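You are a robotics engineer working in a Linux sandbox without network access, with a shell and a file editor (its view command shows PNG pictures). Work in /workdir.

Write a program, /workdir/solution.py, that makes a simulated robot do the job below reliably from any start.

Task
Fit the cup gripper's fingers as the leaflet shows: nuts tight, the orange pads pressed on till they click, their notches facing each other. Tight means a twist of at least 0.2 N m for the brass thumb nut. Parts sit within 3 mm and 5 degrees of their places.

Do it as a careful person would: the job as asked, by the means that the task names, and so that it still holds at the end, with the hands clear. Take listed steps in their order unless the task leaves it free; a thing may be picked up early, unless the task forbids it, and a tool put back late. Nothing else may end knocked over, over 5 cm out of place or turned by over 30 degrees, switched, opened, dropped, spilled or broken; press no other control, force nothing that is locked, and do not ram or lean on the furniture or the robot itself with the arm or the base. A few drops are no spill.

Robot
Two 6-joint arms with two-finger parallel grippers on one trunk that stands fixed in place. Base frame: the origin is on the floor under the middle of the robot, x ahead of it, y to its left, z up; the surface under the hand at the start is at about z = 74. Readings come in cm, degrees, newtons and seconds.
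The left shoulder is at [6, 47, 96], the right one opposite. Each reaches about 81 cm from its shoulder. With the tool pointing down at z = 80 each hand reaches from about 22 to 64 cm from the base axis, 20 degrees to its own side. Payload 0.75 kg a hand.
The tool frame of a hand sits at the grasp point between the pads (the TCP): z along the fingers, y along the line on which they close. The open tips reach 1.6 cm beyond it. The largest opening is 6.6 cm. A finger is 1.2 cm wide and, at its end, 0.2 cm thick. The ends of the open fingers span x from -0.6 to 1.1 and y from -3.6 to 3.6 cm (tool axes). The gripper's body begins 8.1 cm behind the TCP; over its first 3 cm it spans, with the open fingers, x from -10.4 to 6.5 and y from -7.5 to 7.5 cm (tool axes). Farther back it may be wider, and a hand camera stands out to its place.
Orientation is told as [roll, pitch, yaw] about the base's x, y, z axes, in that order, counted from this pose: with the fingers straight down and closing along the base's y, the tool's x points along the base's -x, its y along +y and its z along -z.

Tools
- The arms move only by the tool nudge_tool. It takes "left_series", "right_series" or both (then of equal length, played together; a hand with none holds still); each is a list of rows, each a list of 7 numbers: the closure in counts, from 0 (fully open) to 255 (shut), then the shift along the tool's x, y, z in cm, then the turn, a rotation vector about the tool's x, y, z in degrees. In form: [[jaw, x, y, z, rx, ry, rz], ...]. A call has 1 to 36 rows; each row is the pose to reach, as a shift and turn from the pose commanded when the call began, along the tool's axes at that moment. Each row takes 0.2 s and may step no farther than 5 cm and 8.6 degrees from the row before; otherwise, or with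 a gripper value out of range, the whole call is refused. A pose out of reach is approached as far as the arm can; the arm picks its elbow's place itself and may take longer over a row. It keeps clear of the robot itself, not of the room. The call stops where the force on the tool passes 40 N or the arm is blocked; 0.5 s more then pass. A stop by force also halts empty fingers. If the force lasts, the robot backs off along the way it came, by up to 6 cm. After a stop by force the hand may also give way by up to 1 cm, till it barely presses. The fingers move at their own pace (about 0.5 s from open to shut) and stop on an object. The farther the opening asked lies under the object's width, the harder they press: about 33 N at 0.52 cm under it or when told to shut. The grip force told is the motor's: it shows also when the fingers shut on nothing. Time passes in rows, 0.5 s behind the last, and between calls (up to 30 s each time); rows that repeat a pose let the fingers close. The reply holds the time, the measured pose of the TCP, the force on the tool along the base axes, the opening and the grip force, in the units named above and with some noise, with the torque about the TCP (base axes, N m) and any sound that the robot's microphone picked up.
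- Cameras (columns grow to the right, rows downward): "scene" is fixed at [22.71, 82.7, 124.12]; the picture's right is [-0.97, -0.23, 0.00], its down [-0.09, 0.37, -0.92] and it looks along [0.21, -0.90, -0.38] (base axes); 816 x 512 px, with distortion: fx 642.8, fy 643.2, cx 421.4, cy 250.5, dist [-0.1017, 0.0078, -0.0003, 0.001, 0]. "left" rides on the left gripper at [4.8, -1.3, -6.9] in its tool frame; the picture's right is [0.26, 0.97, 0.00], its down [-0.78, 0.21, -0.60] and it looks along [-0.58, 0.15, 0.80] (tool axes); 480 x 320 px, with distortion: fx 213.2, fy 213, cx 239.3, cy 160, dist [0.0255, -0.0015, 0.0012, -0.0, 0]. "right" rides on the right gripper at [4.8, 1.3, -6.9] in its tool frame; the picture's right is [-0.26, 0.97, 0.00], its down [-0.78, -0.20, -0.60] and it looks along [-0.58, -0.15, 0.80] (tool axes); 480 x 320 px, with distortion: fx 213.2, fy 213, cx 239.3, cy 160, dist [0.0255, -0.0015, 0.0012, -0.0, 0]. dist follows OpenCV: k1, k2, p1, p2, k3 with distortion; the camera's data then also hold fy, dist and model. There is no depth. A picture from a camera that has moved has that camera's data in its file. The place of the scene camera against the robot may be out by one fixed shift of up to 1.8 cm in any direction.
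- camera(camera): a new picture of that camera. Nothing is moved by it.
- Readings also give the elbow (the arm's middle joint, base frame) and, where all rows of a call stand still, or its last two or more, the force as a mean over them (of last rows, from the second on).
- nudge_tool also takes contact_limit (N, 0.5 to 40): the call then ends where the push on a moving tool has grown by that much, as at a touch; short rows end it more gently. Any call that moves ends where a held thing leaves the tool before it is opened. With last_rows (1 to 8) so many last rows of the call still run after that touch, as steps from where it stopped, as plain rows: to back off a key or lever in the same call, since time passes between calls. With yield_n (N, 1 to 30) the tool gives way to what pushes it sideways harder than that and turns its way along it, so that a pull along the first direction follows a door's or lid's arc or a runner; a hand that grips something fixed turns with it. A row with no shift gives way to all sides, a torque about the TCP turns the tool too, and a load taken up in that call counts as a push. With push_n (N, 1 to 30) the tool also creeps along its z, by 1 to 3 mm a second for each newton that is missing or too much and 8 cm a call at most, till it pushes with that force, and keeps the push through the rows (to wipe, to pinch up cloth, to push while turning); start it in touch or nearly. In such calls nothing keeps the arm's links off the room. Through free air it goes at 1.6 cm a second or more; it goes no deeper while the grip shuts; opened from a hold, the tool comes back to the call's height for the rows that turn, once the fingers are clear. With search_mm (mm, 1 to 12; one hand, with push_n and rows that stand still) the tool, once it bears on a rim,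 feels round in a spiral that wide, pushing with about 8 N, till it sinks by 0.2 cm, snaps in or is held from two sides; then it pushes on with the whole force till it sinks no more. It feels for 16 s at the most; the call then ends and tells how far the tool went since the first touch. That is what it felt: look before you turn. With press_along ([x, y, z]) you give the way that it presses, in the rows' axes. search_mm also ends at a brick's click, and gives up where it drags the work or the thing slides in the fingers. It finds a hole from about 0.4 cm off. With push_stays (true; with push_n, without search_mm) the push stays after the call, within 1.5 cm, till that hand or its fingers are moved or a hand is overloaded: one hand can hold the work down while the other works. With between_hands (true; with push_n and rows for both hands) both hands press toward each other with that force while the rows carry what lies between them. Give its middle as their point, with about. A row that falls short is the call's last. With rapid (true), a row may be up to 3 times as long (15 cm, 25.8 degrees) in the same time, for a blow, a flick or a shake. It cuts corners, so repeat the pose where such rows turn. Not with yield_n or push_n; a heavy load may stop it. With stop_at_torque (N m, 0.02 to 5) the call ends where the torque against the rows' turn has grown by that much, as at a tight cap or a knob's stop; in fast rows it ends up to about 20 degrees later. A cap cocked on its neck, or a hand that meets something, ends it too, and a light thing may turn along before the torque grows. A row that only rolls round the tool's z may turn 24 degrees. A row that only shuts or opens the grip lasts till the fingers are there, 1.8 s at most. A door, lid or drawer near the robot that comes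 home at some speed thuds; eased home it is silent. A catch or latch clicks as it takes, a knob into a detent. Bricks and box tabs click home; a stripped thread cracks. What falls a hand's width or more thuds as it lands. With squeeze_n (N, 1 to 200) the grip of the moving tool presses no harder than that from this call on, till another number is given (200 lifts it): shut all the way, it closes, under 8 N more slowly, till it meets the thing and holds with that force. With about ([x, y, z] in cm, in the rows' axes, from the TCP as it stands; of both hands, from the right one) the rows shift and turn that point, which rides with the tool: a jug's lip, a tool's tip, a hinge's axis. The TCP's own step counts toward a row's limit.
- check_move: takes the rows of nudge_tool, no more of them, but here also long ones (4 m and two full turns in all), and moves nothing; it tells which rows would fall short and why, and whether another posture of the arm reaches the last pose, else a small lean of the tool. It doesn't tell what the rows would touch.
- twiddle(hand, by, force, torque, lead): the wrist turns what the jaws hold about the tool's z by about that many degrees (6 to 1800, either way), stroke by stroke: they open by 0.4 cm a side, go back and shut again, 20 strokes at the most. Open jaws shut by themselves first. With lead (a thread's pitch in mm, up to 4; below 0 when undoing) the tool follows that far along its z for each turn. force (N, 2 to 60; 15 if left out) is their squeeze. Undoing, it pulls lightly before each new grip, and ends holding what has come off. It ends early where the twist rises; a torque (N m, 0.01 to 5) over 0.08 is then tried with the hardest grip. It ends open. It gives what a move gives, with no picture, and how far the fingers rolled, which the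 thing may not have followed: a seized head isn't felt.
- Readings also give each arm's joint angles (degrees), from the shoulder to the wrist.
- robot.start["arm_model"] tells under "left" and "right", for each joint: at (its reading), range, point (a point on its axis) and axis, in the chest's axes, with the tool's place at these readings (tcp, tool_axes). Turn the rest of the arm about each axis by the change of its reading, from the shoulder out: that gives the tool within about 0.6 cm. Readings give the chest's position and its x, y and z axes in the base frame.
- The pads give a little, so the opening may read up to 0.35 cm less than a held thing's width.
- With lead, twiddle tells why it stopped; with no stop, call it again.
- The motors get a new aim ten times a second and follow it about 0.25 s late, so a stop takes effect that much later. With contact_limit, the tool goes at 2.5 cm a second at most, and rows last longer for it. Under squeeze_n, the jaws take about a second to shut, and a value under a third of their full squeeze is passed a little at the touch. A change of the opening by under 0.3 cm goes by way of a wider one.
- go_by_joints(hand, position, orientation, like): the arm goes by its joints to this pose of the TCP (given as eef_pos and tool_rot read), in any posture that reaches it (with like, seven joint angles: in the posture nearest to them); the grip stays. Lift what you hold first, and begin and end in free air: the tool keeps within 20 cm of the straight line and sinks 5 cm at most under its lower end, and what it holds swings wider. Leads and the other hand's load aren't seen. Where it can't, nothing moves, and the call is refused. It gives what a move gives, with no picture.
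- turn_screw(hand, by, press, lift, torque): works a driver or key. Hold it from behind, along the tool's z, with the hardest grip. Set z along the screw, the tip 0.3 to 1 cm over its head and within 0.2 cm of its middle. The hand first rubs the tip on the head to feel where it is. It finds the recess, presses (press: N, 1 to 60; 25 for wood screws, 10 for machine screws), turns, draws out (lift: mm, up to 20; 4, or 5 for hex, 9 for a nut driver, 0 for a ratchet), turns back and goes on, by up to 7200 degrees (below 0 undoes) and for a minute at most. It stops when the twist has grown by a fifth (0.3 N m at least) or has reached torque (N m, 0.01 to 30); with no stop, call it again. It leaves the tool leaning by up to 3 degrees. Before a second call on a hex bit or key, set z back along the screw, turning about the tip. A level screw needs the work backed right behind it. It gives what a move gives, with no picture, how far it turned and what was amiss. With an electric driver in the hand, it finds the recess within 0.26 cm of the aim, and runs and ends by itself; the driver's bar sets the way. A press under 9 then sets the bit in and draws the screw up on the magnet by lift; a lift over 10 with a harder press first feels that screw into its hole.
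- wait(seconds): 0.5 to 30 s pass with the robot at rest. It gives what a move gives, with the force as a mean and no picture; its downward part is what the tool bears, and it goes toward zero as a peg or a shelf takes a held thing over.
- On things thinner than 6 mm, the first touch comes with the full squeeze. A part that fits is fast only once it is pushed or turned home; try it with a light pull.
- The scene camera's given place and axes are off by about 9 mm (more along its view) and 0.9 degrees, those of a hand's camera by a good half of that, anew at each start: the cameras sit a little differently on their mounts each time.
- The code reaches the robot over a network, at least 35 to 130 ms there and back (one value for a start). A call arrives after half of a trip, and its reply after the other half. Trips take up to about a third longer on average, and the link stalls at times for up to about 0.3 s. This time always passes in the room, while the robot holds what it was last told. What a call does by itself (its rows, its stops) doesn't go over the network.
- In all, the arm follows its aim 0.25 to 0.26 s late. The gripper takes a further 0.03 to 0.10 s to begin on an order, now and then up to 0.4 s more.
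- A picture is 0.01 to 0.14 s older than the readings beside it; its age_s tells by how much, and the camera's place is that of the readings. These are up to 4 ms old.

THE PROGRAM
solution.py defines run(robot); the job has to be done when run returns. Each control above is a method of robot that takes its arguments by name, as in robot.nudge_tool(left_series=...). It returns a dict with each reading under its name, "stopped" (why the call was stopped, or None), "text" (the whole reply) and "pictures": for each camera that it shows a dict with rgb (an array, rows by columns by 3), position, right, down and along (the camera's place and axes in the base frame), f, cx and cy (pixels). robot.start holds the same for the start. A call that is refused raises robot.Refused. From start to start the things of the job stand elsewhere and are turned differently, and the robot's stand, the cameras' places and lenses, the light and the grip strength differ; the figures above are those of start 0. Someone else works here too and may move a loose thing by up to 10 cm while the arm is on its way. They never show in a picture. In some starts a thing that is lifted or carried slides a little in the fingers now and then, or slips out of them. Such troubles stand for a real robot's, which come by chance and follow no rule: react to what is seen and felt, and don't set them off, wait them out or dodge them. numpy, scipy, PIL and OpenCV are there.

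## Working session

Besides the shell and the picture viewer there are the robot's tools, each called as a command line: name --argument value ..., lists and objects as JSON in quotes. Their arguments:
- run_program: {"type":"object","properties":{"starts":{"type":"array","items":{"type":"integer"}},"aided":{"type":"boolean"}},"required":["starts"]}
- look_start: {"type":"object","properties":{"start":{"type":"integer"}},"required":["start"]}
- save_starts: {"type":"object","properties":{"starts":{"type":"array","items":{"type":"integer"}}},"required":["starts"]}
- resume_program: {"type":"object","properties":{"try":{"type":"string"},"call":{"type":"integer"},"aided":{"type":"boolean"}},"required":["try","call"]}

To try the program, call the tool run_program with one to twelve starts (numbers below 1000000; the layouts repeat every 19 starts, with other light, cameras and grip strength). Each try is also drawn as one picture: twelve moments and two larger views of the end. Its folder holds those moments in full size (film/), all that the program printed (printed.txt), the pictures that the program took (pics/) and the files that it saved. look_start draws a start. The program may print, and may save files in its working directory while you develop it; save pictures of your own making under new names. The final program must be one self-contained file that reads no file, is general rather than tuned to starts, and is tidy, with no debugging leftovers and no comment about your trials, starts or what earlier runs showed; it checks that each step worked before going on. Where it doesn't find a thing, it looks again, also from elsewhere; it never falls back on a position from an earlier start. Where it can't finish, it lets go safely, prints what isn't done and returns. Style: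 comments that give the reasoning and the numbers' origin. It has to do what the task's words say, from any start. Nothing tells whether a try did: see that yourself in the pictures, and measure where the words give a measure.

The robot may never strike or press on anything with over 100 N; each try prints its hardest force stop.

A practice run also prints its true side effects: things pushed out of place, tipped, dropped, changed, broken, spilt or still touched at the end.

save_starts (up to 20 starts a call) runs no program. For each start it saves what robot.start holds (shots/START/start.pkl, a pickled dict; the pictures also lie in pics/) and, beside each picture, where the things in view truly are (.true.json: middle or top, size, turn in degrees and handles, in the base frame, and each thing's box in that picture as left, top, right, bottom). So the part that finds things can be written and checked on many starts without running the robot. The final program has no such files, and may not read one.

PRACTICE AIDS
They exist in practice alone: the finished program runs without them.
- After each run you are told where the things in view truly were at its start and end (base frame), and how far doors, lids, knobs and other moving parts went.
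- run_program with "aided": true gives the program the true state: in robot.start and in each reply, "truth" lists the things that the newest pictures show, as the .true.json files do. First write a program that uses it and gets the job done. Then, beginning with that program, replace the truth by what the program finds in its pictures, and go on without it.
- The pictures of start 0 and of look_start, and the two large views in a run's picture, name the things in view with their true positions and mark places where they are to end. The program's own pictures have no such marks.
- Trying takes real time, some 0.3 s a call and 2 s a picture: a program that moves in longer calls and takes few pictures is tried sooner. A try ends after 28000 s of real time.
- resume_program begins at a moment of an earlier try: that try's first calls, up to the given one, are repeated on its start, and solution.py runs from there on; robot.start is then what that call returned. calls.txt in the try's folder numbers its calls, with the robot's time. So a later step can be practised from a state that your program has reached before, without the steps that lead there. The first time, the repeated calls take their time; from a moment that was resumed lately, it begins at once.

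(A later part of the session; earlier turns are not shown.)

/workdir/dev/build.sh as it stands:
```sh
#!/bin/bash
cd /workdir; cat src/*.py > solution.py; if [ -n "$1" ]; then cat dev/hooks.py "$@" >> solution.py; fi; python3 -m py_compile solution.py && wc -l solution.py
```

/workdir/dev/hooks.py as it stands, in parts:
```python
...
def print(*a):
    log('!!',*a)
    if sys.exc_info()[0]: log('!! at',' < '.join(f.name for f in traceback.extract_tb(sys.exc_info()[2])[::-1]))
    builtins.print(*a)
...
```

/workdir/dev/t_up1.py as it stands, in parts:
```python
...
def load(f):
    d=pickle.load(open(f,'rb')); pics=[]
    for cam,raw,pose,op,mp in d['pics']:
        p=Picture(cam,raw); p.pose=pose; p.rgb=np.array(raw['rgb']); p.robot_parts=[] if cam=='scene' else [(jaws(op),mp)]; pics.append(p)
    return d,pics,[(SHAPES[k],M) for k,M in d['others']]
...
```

```bash
cd /workdir; ls runs/035_start1012 runs/035_start1012/film; ls runs/035_start1012/pics | tail -12; cat dev/mont.py; head -5 runs/035_start1012/calls.txt; grep -h "snap\|pop\|thud\|crack" runs/035_start1010/calls.txt | head
```

```text
runs/035_start1012:
calls.txt
film
film.png
pics
printed.txt
solution.py

runs/035_start1012/film:
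00_0s.png
01_41s.png
02_107s.png
03_158s.png
04_201s.png
05_284s.png
06_360s.png
07_497s.png
08_617s.png
09_845s.png
10_990s.png
11_1155s.png
698_right.json
698_right.png
700_right.json
700_right.png
702_right.json
702_right.png
704_right.json
704_right.png
707_right.json
707_right.png
711_right.json
711_right.png
import sys
from PIL import Image, ImageDraw
def mont(files,out,cols=4,scale=1.0,crop=None):
    ims=[Image.open(f).convert('RGB') for f in files]
    if crop: ims=[i.crop(crop) for i in ims]
    w=int(max(i.width for i in ims)*scale); h=int(max(i.height for i in ims)*scale)
    W=Image.new('RGB',(w*cols,h*((len(ims)+cols-1)//cols)))
    for k,(i,f) in enumerate(zip(ims,files)):
        i=i.resize((int(i.width*scale),int(i.height*scale)),Image.BICUBIC)
        ImageDraw.Draw(i).text((3,3),f.split('/')[-1],fill=(255,255,0))
        W.paste(i,((k%cols)*w,(k//cols)*h))
    W.save(out)
if __name__=='__main__':
    out,cols,scale=sys.argv[1],int(sys.argv[2]),float(sys.argv[3])
    a=sys.argv[4:]; crop=None
    if ',' in a[0]: crop=tuple(map(int,a[0].split(','))); a=a[1:]
    mont(a,out,cols,scale,crop)
1 5.3 s nudge_tool
2 7.3 s nudge_tool
3 7.5 s camera
4 13.6 s nudge_tool
5 13.7 s camera
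```

View /workdir/runs/035_start1012/film.png

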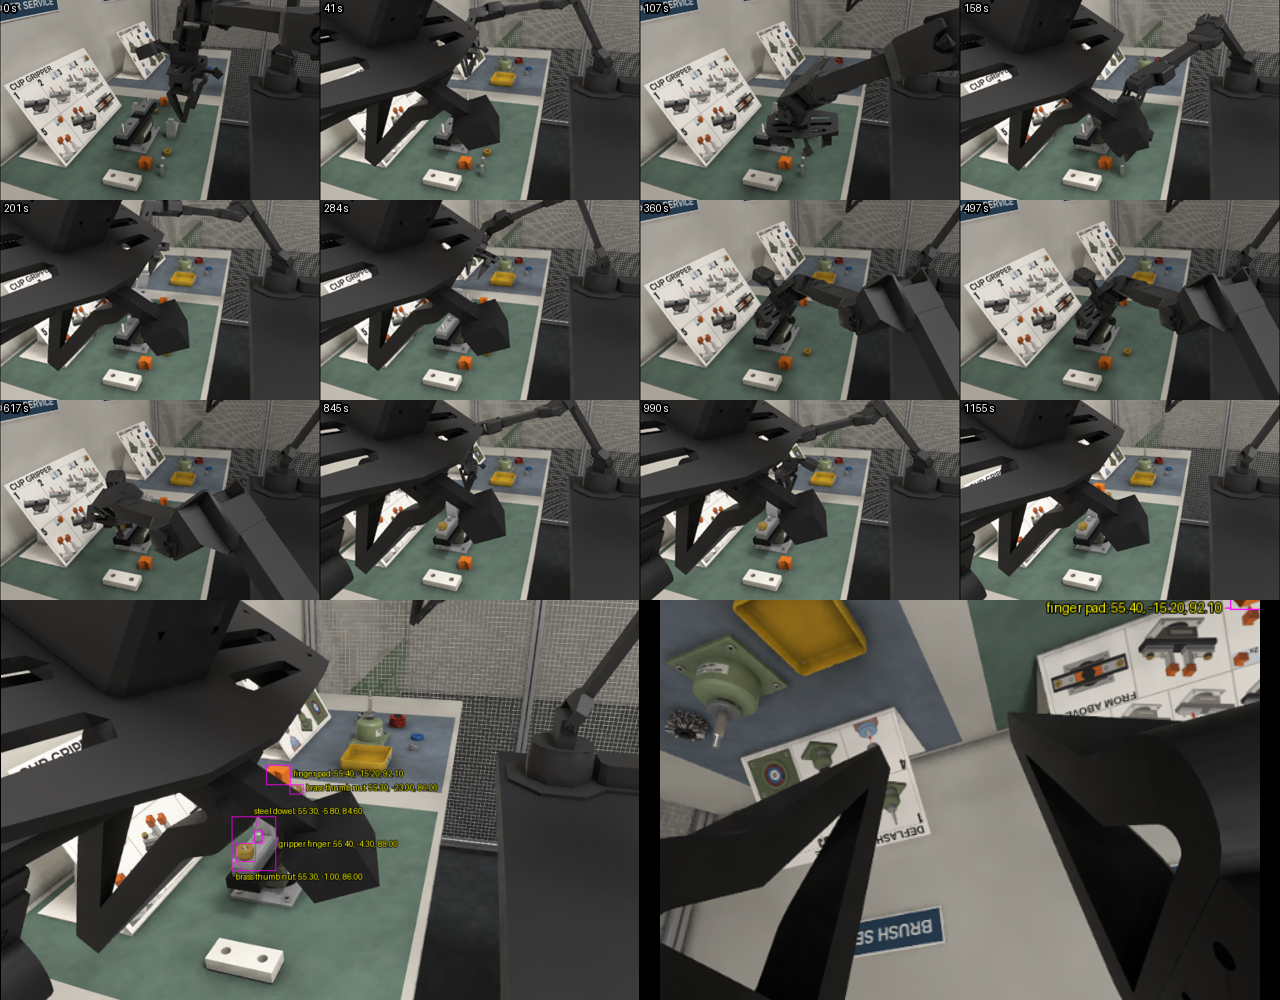

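```bash
cd /workdir; python3 - <<'E'
import glob,json,numpy as np,cv2
# for each try, the latest hand picture that shows the far dowel's place best
ends={1010:(50.3,-8.2),1012:(55.3,-18.2),1013:(55.3,-3.2),1014:(55.3,-3.2),1015:(55.3,-3.2),1017:(50.3,-0.8),1018:(50.3,-5.8)}
tiles=[]
for s,(x,y) in ends.items():
    P=np.array([x,y,86.6]); c=[]
    fs=sorted(glob.glob(f'runs/035_start{s}/pics/*_[lr]*.json'),key=lambda f:int(f.split('/')[-1].split('_')[0]))
    N=int(fs[-1].split('/')[-1].split('_')[0])
    for f in fs:
        d=json.load(open(f)); v=P-np.array(d['position']); R=np.array([d['right'],d['down'],d['along']]); q=R@v
        if q[2]<3: continue
        u=q[:2]/q[2]*d['f']+[d['cx'],d['cy']]; n=int(f.split('/')[-1].split('_')[0])
        if 50<u[0]<430 and 40<u[1]<200 and np.linalg.norm(v)<22: c.append((n,f,u))
    row=[]
    c=[k for k in c if k[0]>0.6*N]
    for n,f,u in [c[i] for i in np.linspace(0,len(c)-1,5).astype(int)]:
        im=cv2.imread(f[:-5]+'.png'); t=cv2.resize(cv2.getRectSubPix(im,(130,80),(float(u[0]),float(u[1]))),None,fx=2,fy=2,interpolation=cv2.INTER_CUBIC)
        cv2.putText(t,f'{s} #{n}/{N}',(3,14),0,.45,(0,255,255)); row.append(t)
    tiles.append(np.hstack(row))
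cv2.imwrite('/tmp/m.png',np.vstack(tiles))
E
```

```text
Traceback (most recent call last):
  File "<stdin>", line 16, in <module>
IndexError: list index out of range
```

View /tmp/m.png

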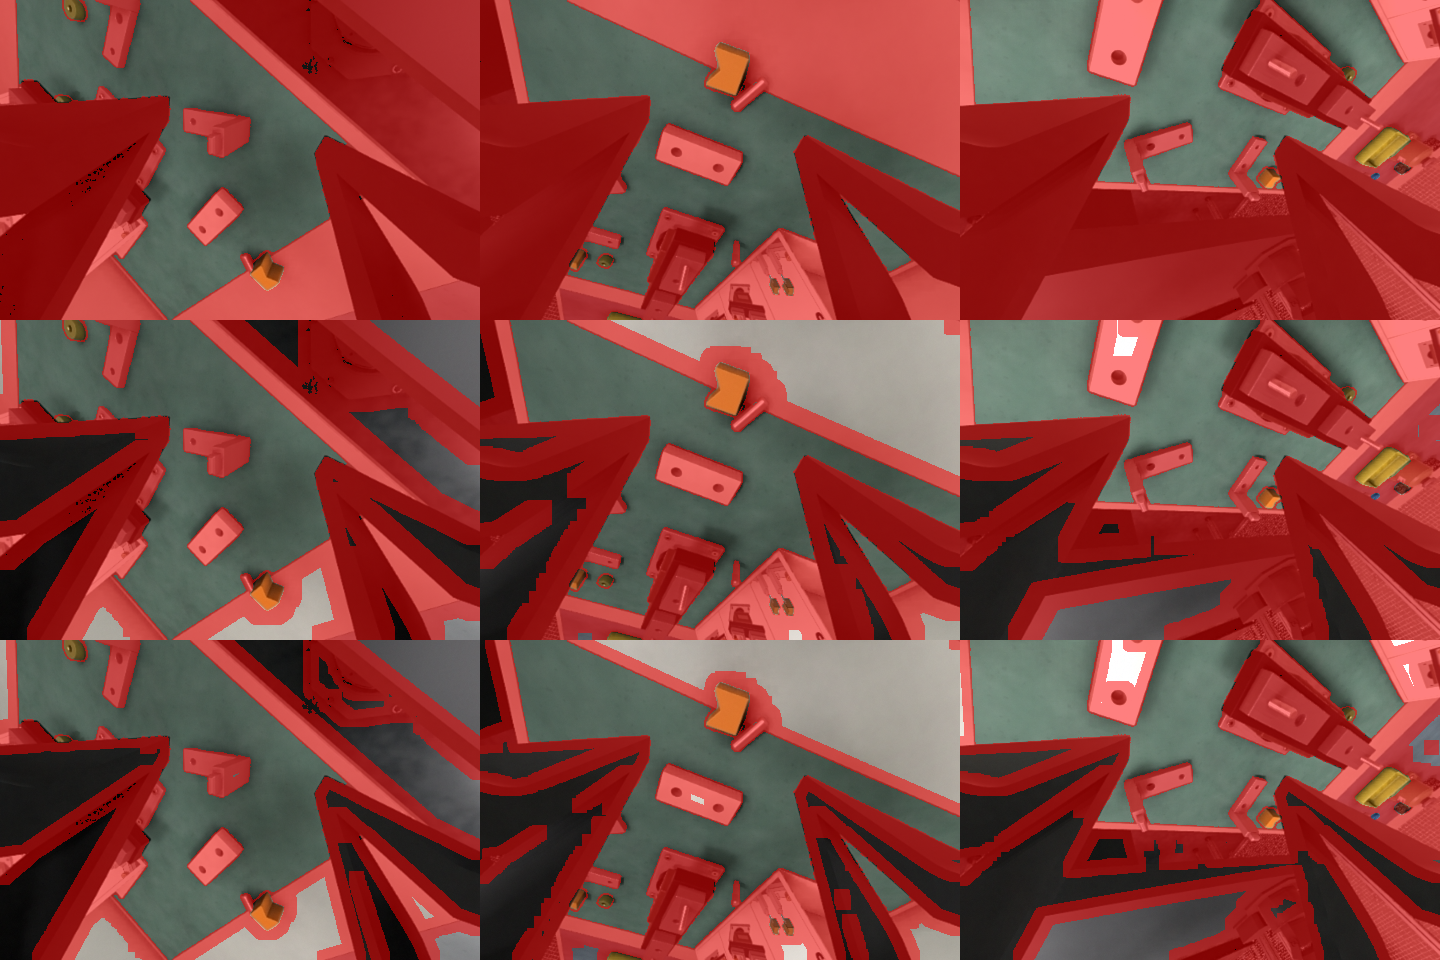

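```bash
cd /workdir; ls runs/035_start1010/pics | wc -l; ls runs/035_start1010/pics | head -4;  cat runs/035_start1010/pics/$(ls runs/035_start1010/pics | grep json | tail -1); cat > dev/far.py <<'E'
import glob,json,sys,numpy as np,cv2
# for each try, late hand pictures round a dowel's place
run=sys.argv[1]; tiles=[]
for a in sys.argv[2:]:
    s,x,y=a.split(','); P=np.array([float(x),float(y),86.6]); c=[]
    num=lambda f:int(f.split('/')[-1].split('_')[0])
    fs=sorted(glob.glob(f'runs/{run}_start{s}/pics/*_[lr]*.json'),key=num); N=num(fs[-1])
    for f in fs:
        d=json.load(open(f)); v=P-np.array(d['position']); R=np.array([d['right'],d['down'],d['along']]); q=R@v
        if q[2]<3: continue
        u=q[:2]/q[2]*d['f']+[d['cx'],d['cy']]
        if 30<u[0]<450 and 20<u[1]<260 and np.linalg.norm(v)<26: c.append((num(f),f,u))
    c=[k for k in c if k[0]>0.6*N] or c; row=[]
    for n,f,u in [c[i] for i in np.linspace(0,len(c)-1,5).astype(int)] if c else []:
        im=cv2.imread(f[:-5]+'.png'); t=cv2.resize(cv2.getRectSubPix(im,(180,110),(float(u[0]),float(u[1]))),(270,165),interpolation=cv2.INTER_CUBIC)
        cv2.putText(t,f'{s} #{n}/{N}',(3,14),0,.45,(0,255,255)); row.append(t)
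    print(s,len(fs),len(c))
    if row: tiles.append(np.hstack(row))
cv2.imwrite('/tmp/far.png',np.vstack(tiles))
E
python3 dev/far.py 035 1010,50.3,-8.2 1012,55.3,-18.2 1013,55.3,-3.2 1014,55.3,-3.2 1015,55.3,-3.2 1017,50.3,-0.8 1018,50.3,-5.8
```

```text
320
000_left.json
000_left.png
000_right.json
000_right.png
{"position": [48.84, -14.56, 103.68], "right": [-0.9661, 0.2394, 0.0971], "down": [0.2081, 0.4988, 0.8414], "along": [0.153, 0.833, -0.5317], "f": 213.2, "cx": 239.3, "cy": 160.0, "fy": 213.0, "dist": [0.0255, -0.0015, 0.0012, -0.0, 0], "model": "radial", "age_s": 0.074}1010 159 25
1012 162 30
1013 152 14
1014 188 4
1015 161 58
1017 163 21
1018 155 16
```

View /tmp/far.png

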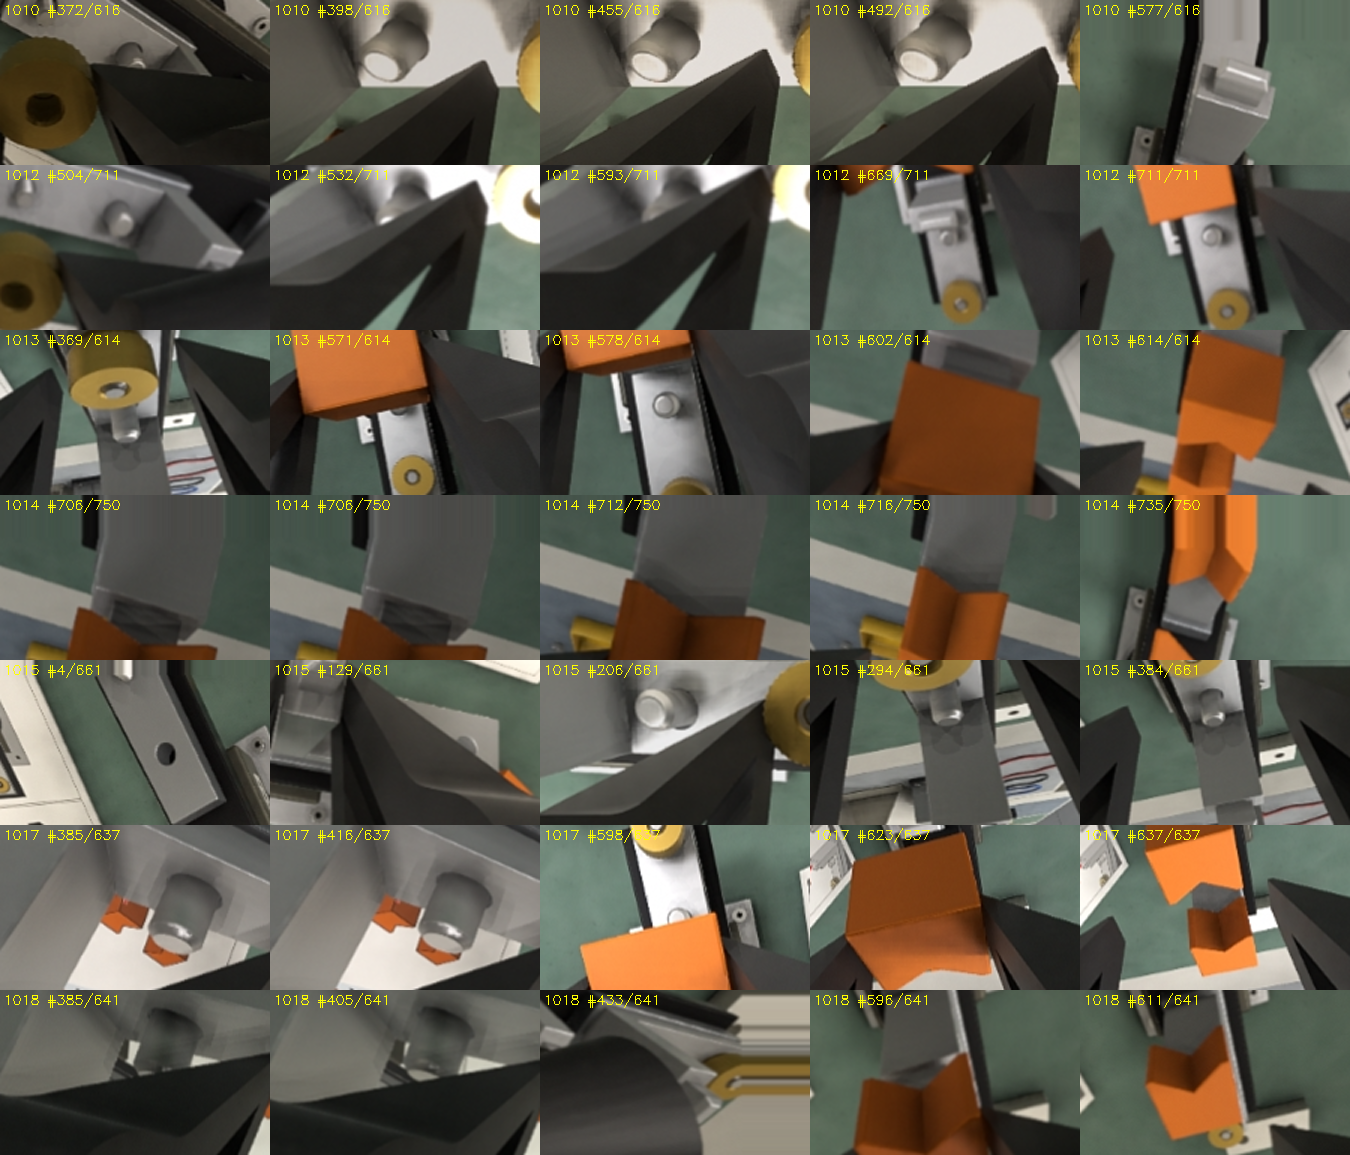

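```bash
cd /workdir; sed -i 's/>0.6\*N/>float(__import__("os").environ.get("FROM",0.6))*N/' dev/far.py; FROM=0.3 python3 dev/far.py 035 1014,55.3,-3.2; cp /tmp/far.png /tmp/far1.png
python3 - <<'E'
import glob,cv2,numpy as np
for s in (1010,1017,1019):
    fs=sorted(glob.glob(f'runs/035_start{s}/pics/*_[lr]*.png'),key=lambda f:int(f.split('/')[-1].split('_')[0]))
    fs=[f for f in fs if int(f.split('/')[-1].split('_')[0])>30]
    if s==1010: fs=fs[-44:]
    if s==1017: fs=fs[22:77]
    if s==1019: fs=fs[45:100]
    t=[]
    for f in fs:
        im=cv2.resize(cv2.imread(f),(168,112),interpolation=cv2.INTER_AREA); cv2.putText(im,f.split('/')[-1][:5],(2,12),0,.4,(0,255,255)); t.append(im)
    t+=[t[0]*0]*(-len(t)%9)
    cv2.imwrite(f'/tmp/r{s}.png',np.vstack([np.hstack(t[i:i+9]) for i in range(0,len(t),9)]))
E
```

```text
1014 188 41
```

View /tmp/far1.png

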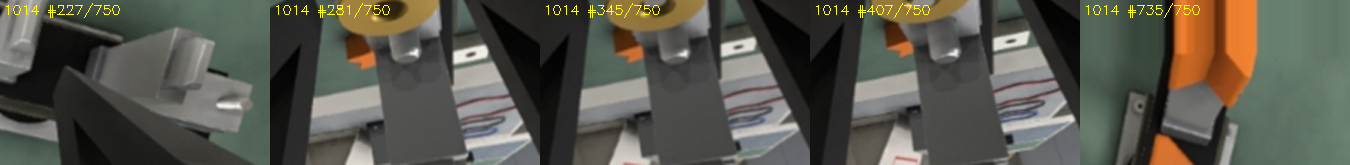

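View /tmp/r1010.png

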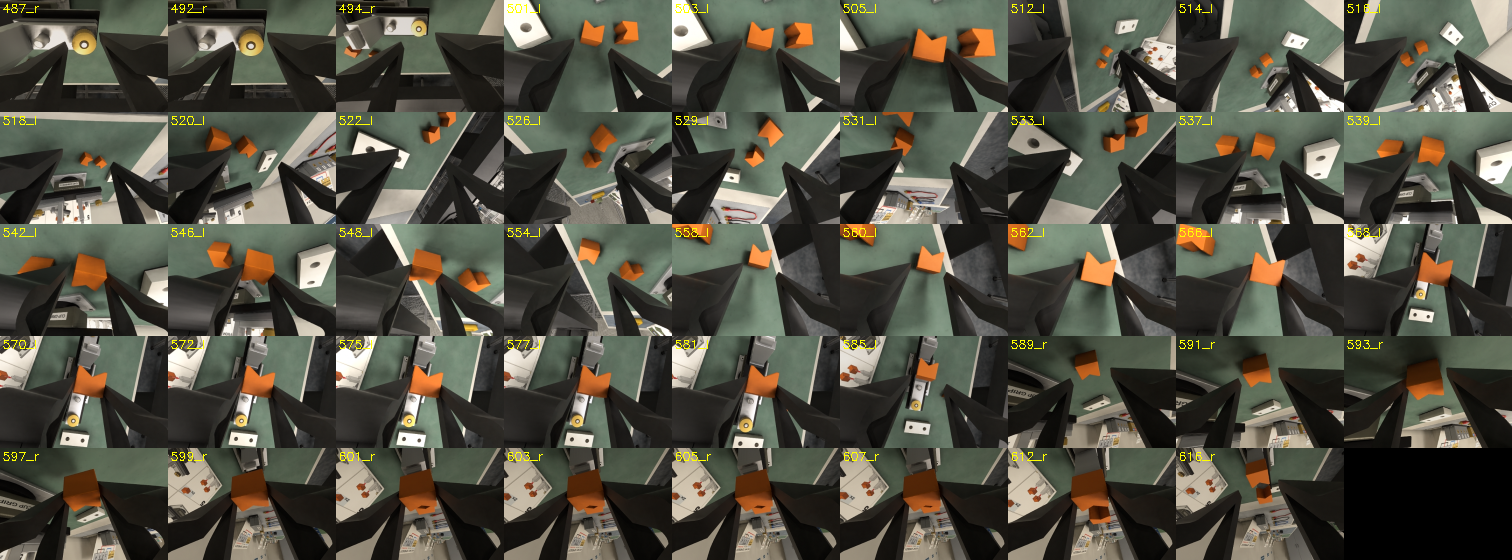

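View /tmp/r1017.png

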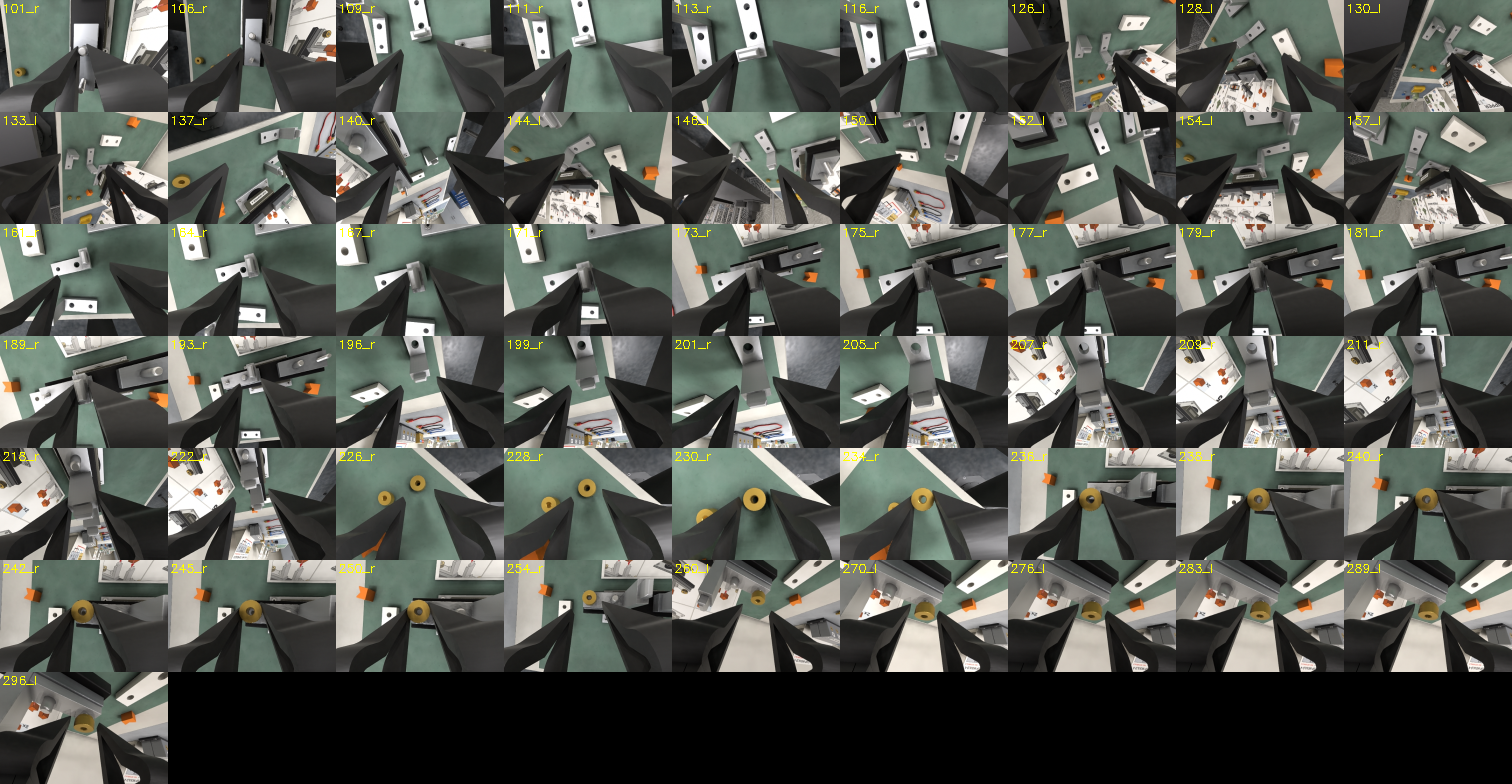

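View /tmp/r1019.png

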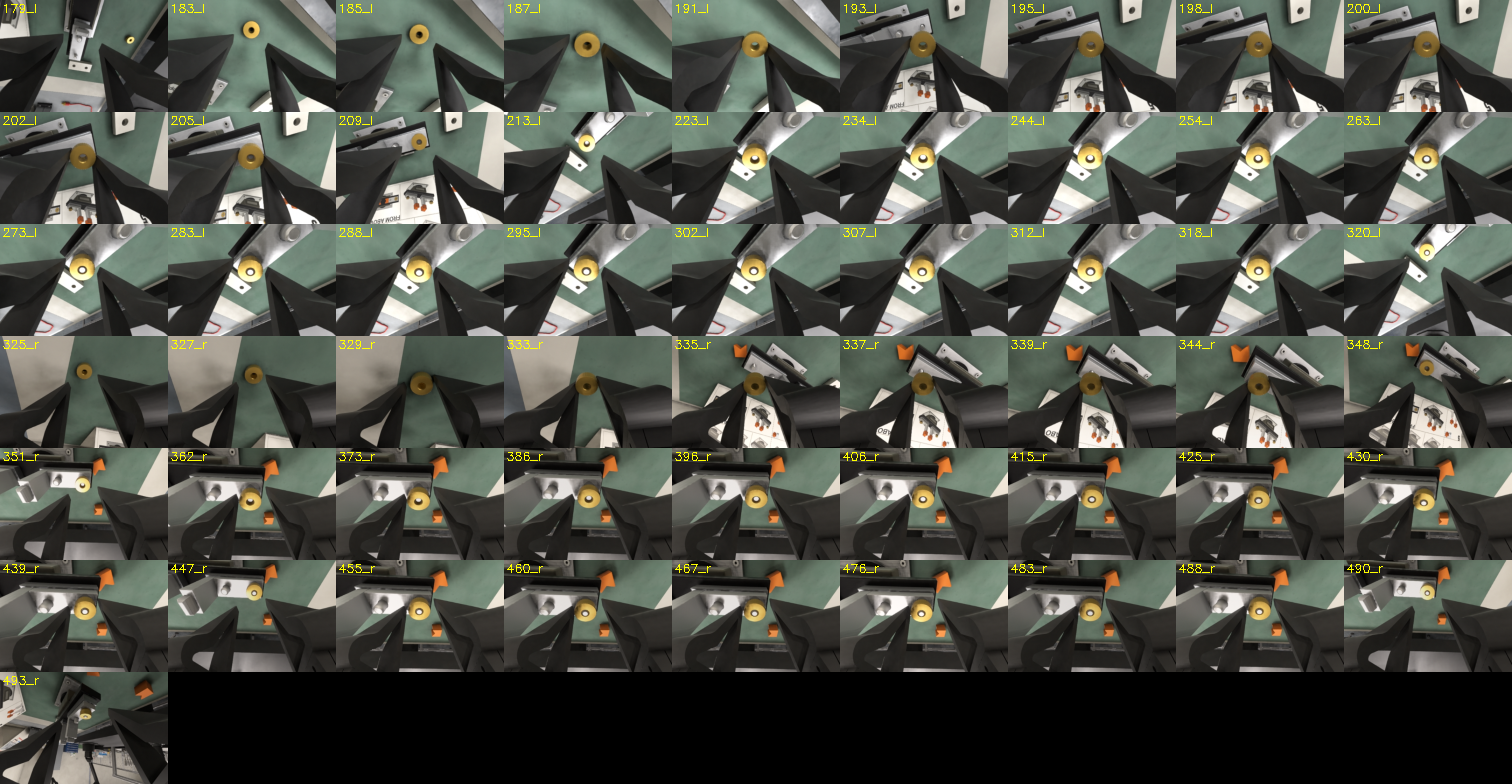

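```bash
cd /workdir; cat runs/035_start1019/printed.txt; python3 - <<'E'
import glob,cv2,numpy as np
s=1019
num=lambda f:int(f.split('/')[-1].split('_')[0])
fs=sorted(glob.glob(f'runs/035_start{s}/pics/*_[lr]*.png'),key=num)
fs=[f for f in fs if 420<num(f)<565]
t=[]
for f in fs:
    im=cv2.resize(cv2.imread(f),(240,160),interpolation=cv2.INTER_AREA); cv2.putText(im,f.split('/')[-1][:5],(2,12),0,.4,(0,255,255)); t.append(im)
t+=[t[0]*0]*(-len(t)%6)
cv2.imwrite(f'/tmp/r{s}.png',np.vstack([np.hstack(t[i:i+6]) for i in range(0,len(t),6)]))
E
sed -n 385,425p runs/035_start1019/calls.txt | tr '\n' ';'
```

```text
Trying again, since the grip on the nut missed
Trying again, since the nut is not where it was
Done: dowels and fingers seated, nuts tightened, pads clicked on.
385 600.9 s nudge_tool;386 600.9 s camera;387 602.3 s nudge_tool;388 604.1 s nudge_tool;389 605.3 s nudge_tool;390 606.8 s nudge_tool;391 606.9 s camera;392 607.9 s nudge_tool;393 608.7 s nudge_tool;394 609.5 s nudge_tool;395 610.9 s nudge_tool;396 613.3 s nudge_tool;397 614.0 s nudge_tool;398 615.2 s nudge_tool;399 616.4 s nudge_tool;400 616.5 s camera;401 622.4 s nudge_tool;402 623.2 s nudge_tool;403 624.4 s nudge_tool;404 626.3 s nudge_tool;405 627.5 s nudge_tool;406 628.5 s nudge_tool;407 628.6 s camera;408 632.0 s nudge_tool;409 632.8 s nudge_tool;410 633.5 s nudge_tool;411 634.7 s nudge_tool;412 635.7 s nudge_tool;413 636.9 s nudge_tool;414 637.6 s nudge_tool;415 637.7 s camera;416 640.4 s nudge_tool;417 642.8 s nudge_tool;418 644.0 s nudge_tool;419 645.2 s nudge_tool;420 645.2 s camera;421 646.2 s nudge_tool;422 647.4 s nudge_tool;423 649.4 s nudge_tool;424 650.1 s nudge_tool;425 651.3 s nudge_tool;
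```

View /tmp/r1019.png

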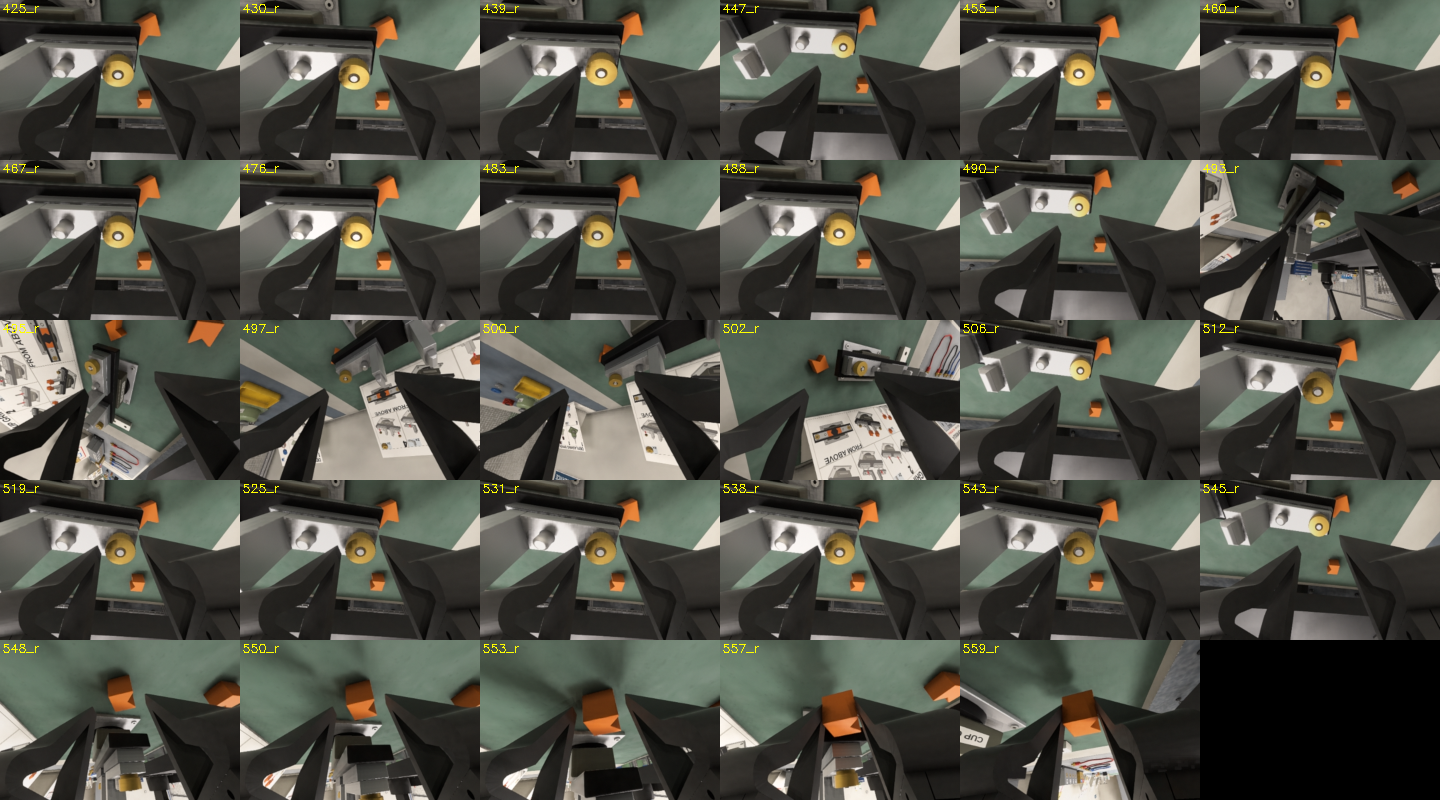

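```bash
cd /workdir; dev/build.sh dev/none.py; df -h /workdir | tail -1
```

```text
2177 solution.py
/dev/vda        252G   11G   71G  14% /
```

run_program --starts '[1019,108,109,129,111,112,113,114,115,116]' --aided true

```text
start 1019: the program ran to its end; ended at 847 s after 548 calls; force stops 0; side effects: none; picture: runs/036_start1019/film.png
truly, at the start (base frame, cm): steel dowel middle [37.6, 4.0, 74.6], turned 91.0 degrees; gripper finger middle [36.8, -21.1, 78.0], turned 101.0 degrees; steel dowel middle [35.5, 9.1, 76.2], turned 2.0 degrees; gripper finger middle [30.4, 17.5, 78.0], turned -98.0 degrees; brass thumb nut middle [25.6, 8.5, 74.8], turned -4.0 degrees; finger pad middle [29.8, -14.6, 75.5], turned -88.0 degrees; brass thumb nut middle [44.5, -26.0, 74.8], turned 174.0 degrees; finger pad middle [46.3, -12.1, 75.5], turned 29.0 degrees; dowel block middle [41.8, 24.5, 75.1], turned -90.0 degrees; leaflet middle [72.2, 5.7, 87.3], turned -90.0 degrees
truly, at the end (base frame, cm): steel dowel middle [45.3, -3.2, 84.6], turned -116.0 degrees; gripper finger middle [45.3, -4.7, 88.0], turned -90.0 degrees; steel dowel middle [45.3, 9.2, 84.6], turned 3.0 degrees; gripper finger middle [45.3, 10.8, 88.0], turned 90.0 degrees; brass thumb nut middle [45.3, 14.0, 86.0], turned -79.0 degrees; finger pad middle [45.3, -0.1, 92.1], turned -90.0 degrees; brass thumb nut middle [45.3, -8.0, 86.0], turned 156.0 degrees; finger pad middle [45.3, 6.2, 92.1], turned 90.0 degrees; scrap tray middle [41.3, -53.0, 75.6], turned -90.0 degrees; red coupler middle [44.4, 56.5, 74.9], turned 0.0 degrees
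Trying again, since something may have been moved
Done: dowels and fingers seated, nuts tightened, pads clicked on.

start 108: the program ran to its end; ended at 718 s after 473 calls; force stops 0; side effects: none; picture: runs/036_start108/film.png
truly, at the start (base frame, cm): steel dowel middle [54.0, 15.4, 76.2], turned 136.0 degrees; gripper finger middle [40.6, -33.0, 78.0], turned 147.0 degrees; steel dowel middle [26.0, 7.0, 76.2], turned -50.0 degrees; gripper finger middle [34.8, 9.3, 78.0], turned -156.0 degrees; brass thumb nut middle [34.5, -20.9, 74.8], turned -19.0 degrees; finger pad middle [35.6, -13.1, 75.5], turned -124.0 degrees; brass thumb nut middle [24.4, 11.8, 74.8], turned 88.0 degrees; finger pad middle [30.6, 25.3, 75.5], turned 7.0 degrees; dowel block middle [41.8, 19.5, 75.1], turned -90.0 degrees; red coupler middle [44.4, 51.5, 74.9], turned 0.0 degrees
truly, at the end (base frame, cm): steel dowel middle [45.3, 4.2, 84.6], turned 142.0 degrees; gripper finger middle [45.3, -9.8, 88.0], turned -90.0 degrees; steel dowel middle [45.3, -8.2, 84.6], turned -122.0 degrees; gripper finger middle [45.3, 5.8, 88.0], turned 90.0 degrees; brass thumb nut middle [45.3, -13.0, 86.0], turned -72.0 degrees; finger pad middle [45.4, -5.3, 92.1], turned -90.0 degrees; brass thumb nut middle [45.3, 9.0, 86.0], turned -174.0 degrees; finger pad middle [45.3, 1.2, 92.1], turned 90.0 degrees; red coupler middle [44.4, 51.5, 74.9], turned 0.0 degrees
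Done: dowels and fingers seated, nuts tightened, pads clicked on.

start 109: the program ran to its end; ended at 1051 s after 624 calls; force stops 0; side effects: none; picture: runs/036_start109/film.png
truly, at the start (base frame, cm): steel dowel middle [51.5, 19.9, 76.2], turned -21.0 degrees; gripper finger middle [44.6, -1.0, 78.0], turned 94.0 degrees; steel dowel middle [34.2, -3.9, 76.2], turned 18.0 degrees; gripper finger middle [33.9, -21.6, 78.0], turned -95.0 degrees; brass thumb nut middle [47.7, 7.7, 74.8], turned 135.0 degrees; finger pad middle [50.8, -35.4, 75.5], turned 102.0 degrees; brass thumb nut middle [43.0, -12.1, 74.8], turned 13.0 degrees; finger pad middle [40.2, 8.8, 75.5], turned -95.0 degrees; dowel block middle [51.8, 14.5, 75.1], turned -90.0 degrees
truly, at the end (base frame, cm): steel dowel middle [55.3, -0.8, 84.6], turned 57.0 degrees; gripper finger middle [55.3, 0.7, 88.0], turned 91.0 degrees; gripper finger middle [55.3, -14.8, 88.0], turned -90.0 degrees; brass thumb nut middle [55.3, 4.0, 86.0], turned 134.0 degrees; finger pad middle [55.4, -3.9, 92.1], turned 90.0 degrees; brass thumb nut middle [55.3, -18.0, 86.0], turned -77.0 degrees; finger pad middle [55.3, -10.3, 92.1], turned -90.0 degrees
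Trying again, since something may have been moved
Done: dowels and fingers seated, nuts tightened, pads clicked on.

start 129: the program ran to its end; ended at 875 s after 570 calls; force stops 0; side effects: none; picture: runs/036_start129/film.png
truly, at the start (base frame, cm): steel dowel middle [30.8, 23.7, 76.2], turned -49.0 degrees; gripper finger middle [35.5, -6.7, 78.0], turned 59.0 degrees; steel dowel middle [45.4, -5.1, 77.0], turned -5.0 degrees; gripper finger middle [38.6, 7.9, 78.0], turned -69.0 degrees; brass thumb nut middle [44.9, -21.4, 74.8], turned -149.0 degrees; finger pad middle [28.4, -26.1, 75.5], turned -133.0 degrees; brass thumb nut middle [46.5, -15.1, 74.8], turned 98.0 degrees; finger pad middle [52.2, 27.4, 75.5], turned -134.0 degrees; dowel block middle [46.8, 19.5, 75.1], turned -90.0 degrees; leaflet middle [73.6, 10.2, 87.3], turned -81.0 degrees
truly, at the end (base frame, cm): steel dowel middle [50.3, 4.2, 84.6], turned 85.0 degrees; gripper finger middle [50.4, -9.7, 88.0], turned -90.0 degrees; steel dowel middle [50.3, -8.2, 84.6], turned 79.0 degrees; gripper finger middle [50.3, 5.8, 88.0], turned 90.0 degrees; brass thumb nut middle [50.3, -13.0, 86.0], turned -149.0 degrees; finger pad middle [50.4, -5.1, 92.1], turned -90.0 degrees; brass thumb nut middle [50.3, 9.0, 86.0], turned 17.0 degrees; finger pad middle [50.3, 1.2, 92.1], turned 90.0 degrees; red coupler middle [49.4, 51.5, 74.9], turned 0.0 degrees; scrap tray middle [46.3, -58.0, 75.6], turned -90.0 degrees
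Done: dowels and fingers seated, nuts tightened, pads clicked on.

start 111: the program ran to its end; ended at 1312 s after 736 calls; force stops 0; side effects: none; picture: runs/036_start111/film.png
truly, at the start (base frame, cm): steel dowel middle [40.4, 24.5, 76.2], turned 134.0 degrees; gripper finger middle [41.4, -9.3, 78.0], turned 13.0 degrees; steel dowel middle [41.1, 30.8, 76.2], turned 83.0 degrees; gripper finger middle [40.6, 14.7, 78.0], turned -124.0 degrees; brass thumb nut middle [56.4, -17.8, 74.8], turned -169.0 degrees; finger pad middle [40.6, -2.1, 75.5], turned 23.0 degrees; brass thumb nut middle [44.7, -19.9, 74.8], turned 23.0 degrees; finger pad middle [32.0, 1.1, 75.5], turned 48.0 degrees; dowel block middle [51.8, 24.5, 75.1], turned -90.0 degrees; leaflet middle [76.0, 8.2, 87.3], turned -83.0 degrees
truly, at the end (base frame, cm): gripper finger middle [55.2, -4.8, 88.0], turned -90.0 degrees; steel dowel middle [55.3, 9.2, 84.6], turned -124.0 degrees; gripper finger middle [55.4, 10.7, 88.0], turned 90.0 degrees; brass thumb nut middle [55.3, 14.0, 86.0], turned -160.0 degrees; finger pad middle [55.2, -0.2, 92.1], turned -89.0 degrees; brass thumb nut middle [55.3, -8.0, 86.0], turned -119.0 degrees; finger pad middle [55.4, 6.2, 92.1], turned 89.0 degrees; scrap tray middle [51.3, -53.0, 75.6], turned -90.0 degrees
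Trying again, since stopped in row 11 (right hand): the held thing left the tool; the commanded pose is now the measured one
Trying again, since something may have been moved
Trying again, since the pad is not where it was
Done: dowels and fingers seated, nuts tightened, pads clicked on.

start 112: the program ran to its end; ended at 770 s after 524 calls; force stops 0; side effects: none; picture: runs/036_start112/film.png
truly, at the start (base frame, cm): steel dowel middle [38.7, 6.1, 76.2], turned 154.0 degrees; gripper finger middle [28.5, -11.7, 78.0], turned 114.0 degrees; steel dowel middle [44.4, 28.2, 76.2], turned 72.0 degrees; gripper finger middle [26.9, 15.1, 78.0], turned -169.0 degrees; brass thumb nut middle [33.1, -1.3, 74.8], turned 179.0 degrees; finger pad middle [45.4, -26.3, 75.5], turned -66.0 degrees; brass thumb nut middle [25.8, -24.1, 74.8], turned -124.0 degrees; finger pad middle [58.7, 21.6, 75.5], turned -173.0 degrees; dowel block middle [41.8, 14.5, 75.1], turned -90.0 degrees; leaflet middle [70.1, -12.1, 87.3], turned -85.0 degrees
truly, at the end (base frame, cm): steel dowel middle [45.3, -13.2, 84.6], turned 179.0 degrees; gripper finger middle [45.3, -14.8, 88.0], turned -90.0 degrees; steel dowel middle [45.3, -0.8, 84.6], turned 102.0 degrees; gripper finger middle [45.4, 0.8, 88.0], turned 89.0 degrees; brass thumb nut middle [45.3, 4.0, 86.0], turned 150.0 degrees; finger pad middle [45.4, -10.2, 92.1], turned -90.0 degrees; brass thumb nut middle [45.3, -18.0, 86.0], turned -131.0 degrees; finger pad middle [45.3, -3.8, 92.1], turned 89.0 degrees; red coupler middle [44.4, 46.5, 74.9], turned 0.0 degrees; scrap tray middle [41.3, -63.0, 75.6], turned -90.0 degrees
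Done: dowels and fingers seated, nuts tightened, pads clicked on.

start 113: the program ran to its end; ended at 1261 s after 698 calls; force stops 0; side effects: none; picture: runs/036_start113/film.png
truly, at the start (base frame, cm): steel dowel middle [36.1, 12.3, 76.2], turned -112.0 degrees; gripper finger middle [44.0, 7.1, 78.0], turned -47.0 degrees; steel dowel middle [46.5, -4.2, 76.2], turned 125.0 degrees; gripper finger middle [63.7, 30.3, 78.0], turned 154.0 degrees; brass thumb nut middle [49.5, -20.1, 74.8], turned 10.0 degrees; finger pad middle [42.6, -9.1, 75.5], turned 130.0 degrees; brass thumb nut middle [38.2, -17.8, 74.8], turned -133.0 degrees; finger pad middle [32.4, -2.1, 75.5], turned -141.0 degrees; dowel block middle [51.8, 24.5, 75.1], turned -90.0 degrees
truly, at the end (base frame, cm): steel dowel middle [55.3, 9.2, 84.6], turned -118.0 degrees; gripper finger middle [55.3, -4.8, 88.0], turned -90.0 degrees; gripper finger middle [55.3, 10.7, 88.0], turned 90.0 degrees; brass thumb nut middle [55.3, 14.0, 86.0], turned -47.0 degrees; finger pad middle [55.4, 6.2, 92.1], turned 90.0 degrees; brass thumb nut middle [55.3, -8.0, 86.0], turned -45.0 degrees; finger pad middle [55.3, -0.3, 92.1], turned -89.0 degrees; scrap tray middle [51.3, -53.0, 75.6], turned -90.0 degrees
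Trying again, since something may have been moved
Done: dowels and fingers seated, nuts tightened, pads clicked on.

start 114: the program ran to its end; ended at 914 s after 543 calls; force stops 0; side effects: none; picture: runs/036_start114/film.png
truly, at the start (base frame, cm): steel dowel middle [56.5, 24.5, 76.2], turned 107.0 degrees; gripper finger middle [35.0, 27.6, 78.0], turned 105.0 degrees; steel dowel middle [28.2, 16.4, 76.2], turned -146.0 degrees; gripper finger middle [31.1, -4.3, 78.0], turned 0.0 degrees; brass thumb nut middle [41.1, -18.3, 74.8], turned 63.0 degrees; finger pad middle [41.5, 10.9, 75.5], turned -42.0 degrees; brass thumb nut middle [49.0, -19.9, 74.8], turned 39.0 degrees; finger pad middle [60.4, 6.0, 75.5], turned 147.0 degrees; dowel block middle [46.8, 19.5, 75.1], turned -90.0 degrees
truly, at the end (base frame, cm): steel dowel middle [50.3, 4.2, 84.6], turned 79.0 degrees; gripper finger middle [50.2, 5.8, 88.0], turned 90.0 degrees; steel dowel middle [50.3, -8.2, 84.6], turned 95.0 degrees; gripper finger middle [50.2, -9.8, 88.0], turned -90.0 degrees; brass thumb nut middle [50.3, -13.0, 86.0], turned 16.0 degrees; finger pad middle [50.2, -5.2, 92.1], turned -90.0 degrees; brass thumb nut middle [50.3, 9.0, 86.0], turned -29.0 degrees; finger pad middle [50.2, 1.3, 92.1], turned 90.0 degrees; scrap tray middle [46.3, -58.0, 75.6], turned -90.0 degrees
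Done: dowels and fingers seated, nuts tightened, pads clicked on.

start 115: the program ran to its end; ended at 1099 s after 653 calls; force stops 0; side effects: none; picture: runs/036_start115/film.png
truly, at the start (base frame, cm): steel dowel middle [42.4, -2.5, 76.2], turned -83.0 degrees; gripper finger middle [34.4, -1.5, 78.0], turned -86.0 degrees; steel dowel middle [32.6, 32.9, 76.2], turned 15.0 degrees; gripper finger middle [54.6, -3.7, 78.0], turned 2.0 degrees; brass thumb nut middle [54.9, 21.1, 74.8], turned -117.0 degrees; finger pad middle [43.3, -19.6, 75.5], turned -100.0 degrees; brass thumb nut middle [36.9, 28.3, 74.8], turned 177.0 degrees; finger pad middle [27.6, 3.0, 75.5], turned 29.0 degrees; dowel block middle [41.8, 34.5, 75.1], turned -90.0 degrees; red coupler middle [44.4, 66.5, 74.9], turned 0.0 degrees
truly, at the end (base frame, cm): gripper finger middle [45.2, 5.2, 88.0], turned -91.0 degrees; steel dowel middle [45.3, 19.2, 84.6], turned 13.0 degrees; gripper finger middle [45.2, 20.7, 88.0], turned 90.0 degrees; brass thumb nut middle [45.3, 24.0, 86.0], turned 152.0 degrees; finger pad middle [45.2, 16.1, 92.1], turned 90.0 degrees; brass thumb nut middle [45.3, 2.0, 86.0], turned 96.0 degrees; finger pad middle [45.3, 9.8, 92.1], turned -89.0 degrees; scrap tray middle [41.3, -43.0, 75.6], turned -90.0 degrees; dowel block middle [41.8, 34.5, 75.1], turned -90.0 degrees
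Trying again, since something may have been moved
Done: dowels and fingers seated, nuts tightened, pads clicked on.

start 116: the program ran to its end; ended at 728 s after 477 calls; force stops 0; side effects: none; picture: runs/036_start116/film.png
truly, at the start (base frame, cm): steel dowel middle [36.4, -5.5, 76.2], turned 74.0 degrees; gripper finger middle [31.0, -27.3, 78.0], turned -179.0 degrees; steel dowel middle [37.6, 6.4, 74.6], turned -96.0 degrees; gripper finger middle [50.2, -20.3, 78.0], turned -49.0 degrees; brass thumb nut middle [30.7, -4.7, 74.8], turned 110.0 degrees; finger pad middle [38.2, -15.9, 75.5], turned -131.0 degrees; finger pad middle [32.2, 15.2, 75.5], turned 101.0 degrees; dowel block middle [41.8, 19.5, 75.1], turned -90.0 degrees; leaflet middle [69.0, -9.2, 87.3], turned -89.0 degrees
truly, at the end (base frame, cm): steel dowel middle [45.3, -8.2, 84.6], turned 78.0 degrees; gripper finger middle [45.3, 5.8, 88.0], turned 90.0 degrees; steel dowel middle [45.3, 4.2, 84.6], turned 56.0 degrees; gripper finger middle [45.4, -9.7, 88.0], turned -91.0 degrees; brass thumb nut middle [45.3, 9.0, 86.0], turned 58.0 degrees; finger pad middle [45.4, -5.2, 92.1], turned -90.0 degrees; brass thumb nut middle [45.3, -13.0, 86.0], turned -78.0 degrees; finger pad middle [45.4, 1.3, 92.1], turned 90.0 degrees; scrap tray middle [41.3, -58.0, 75.6], turned -90.0 degrees
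Trying again, since something may have been moved
Done: dowels and fingers seated, nuts tightened, pads clicked on.
```

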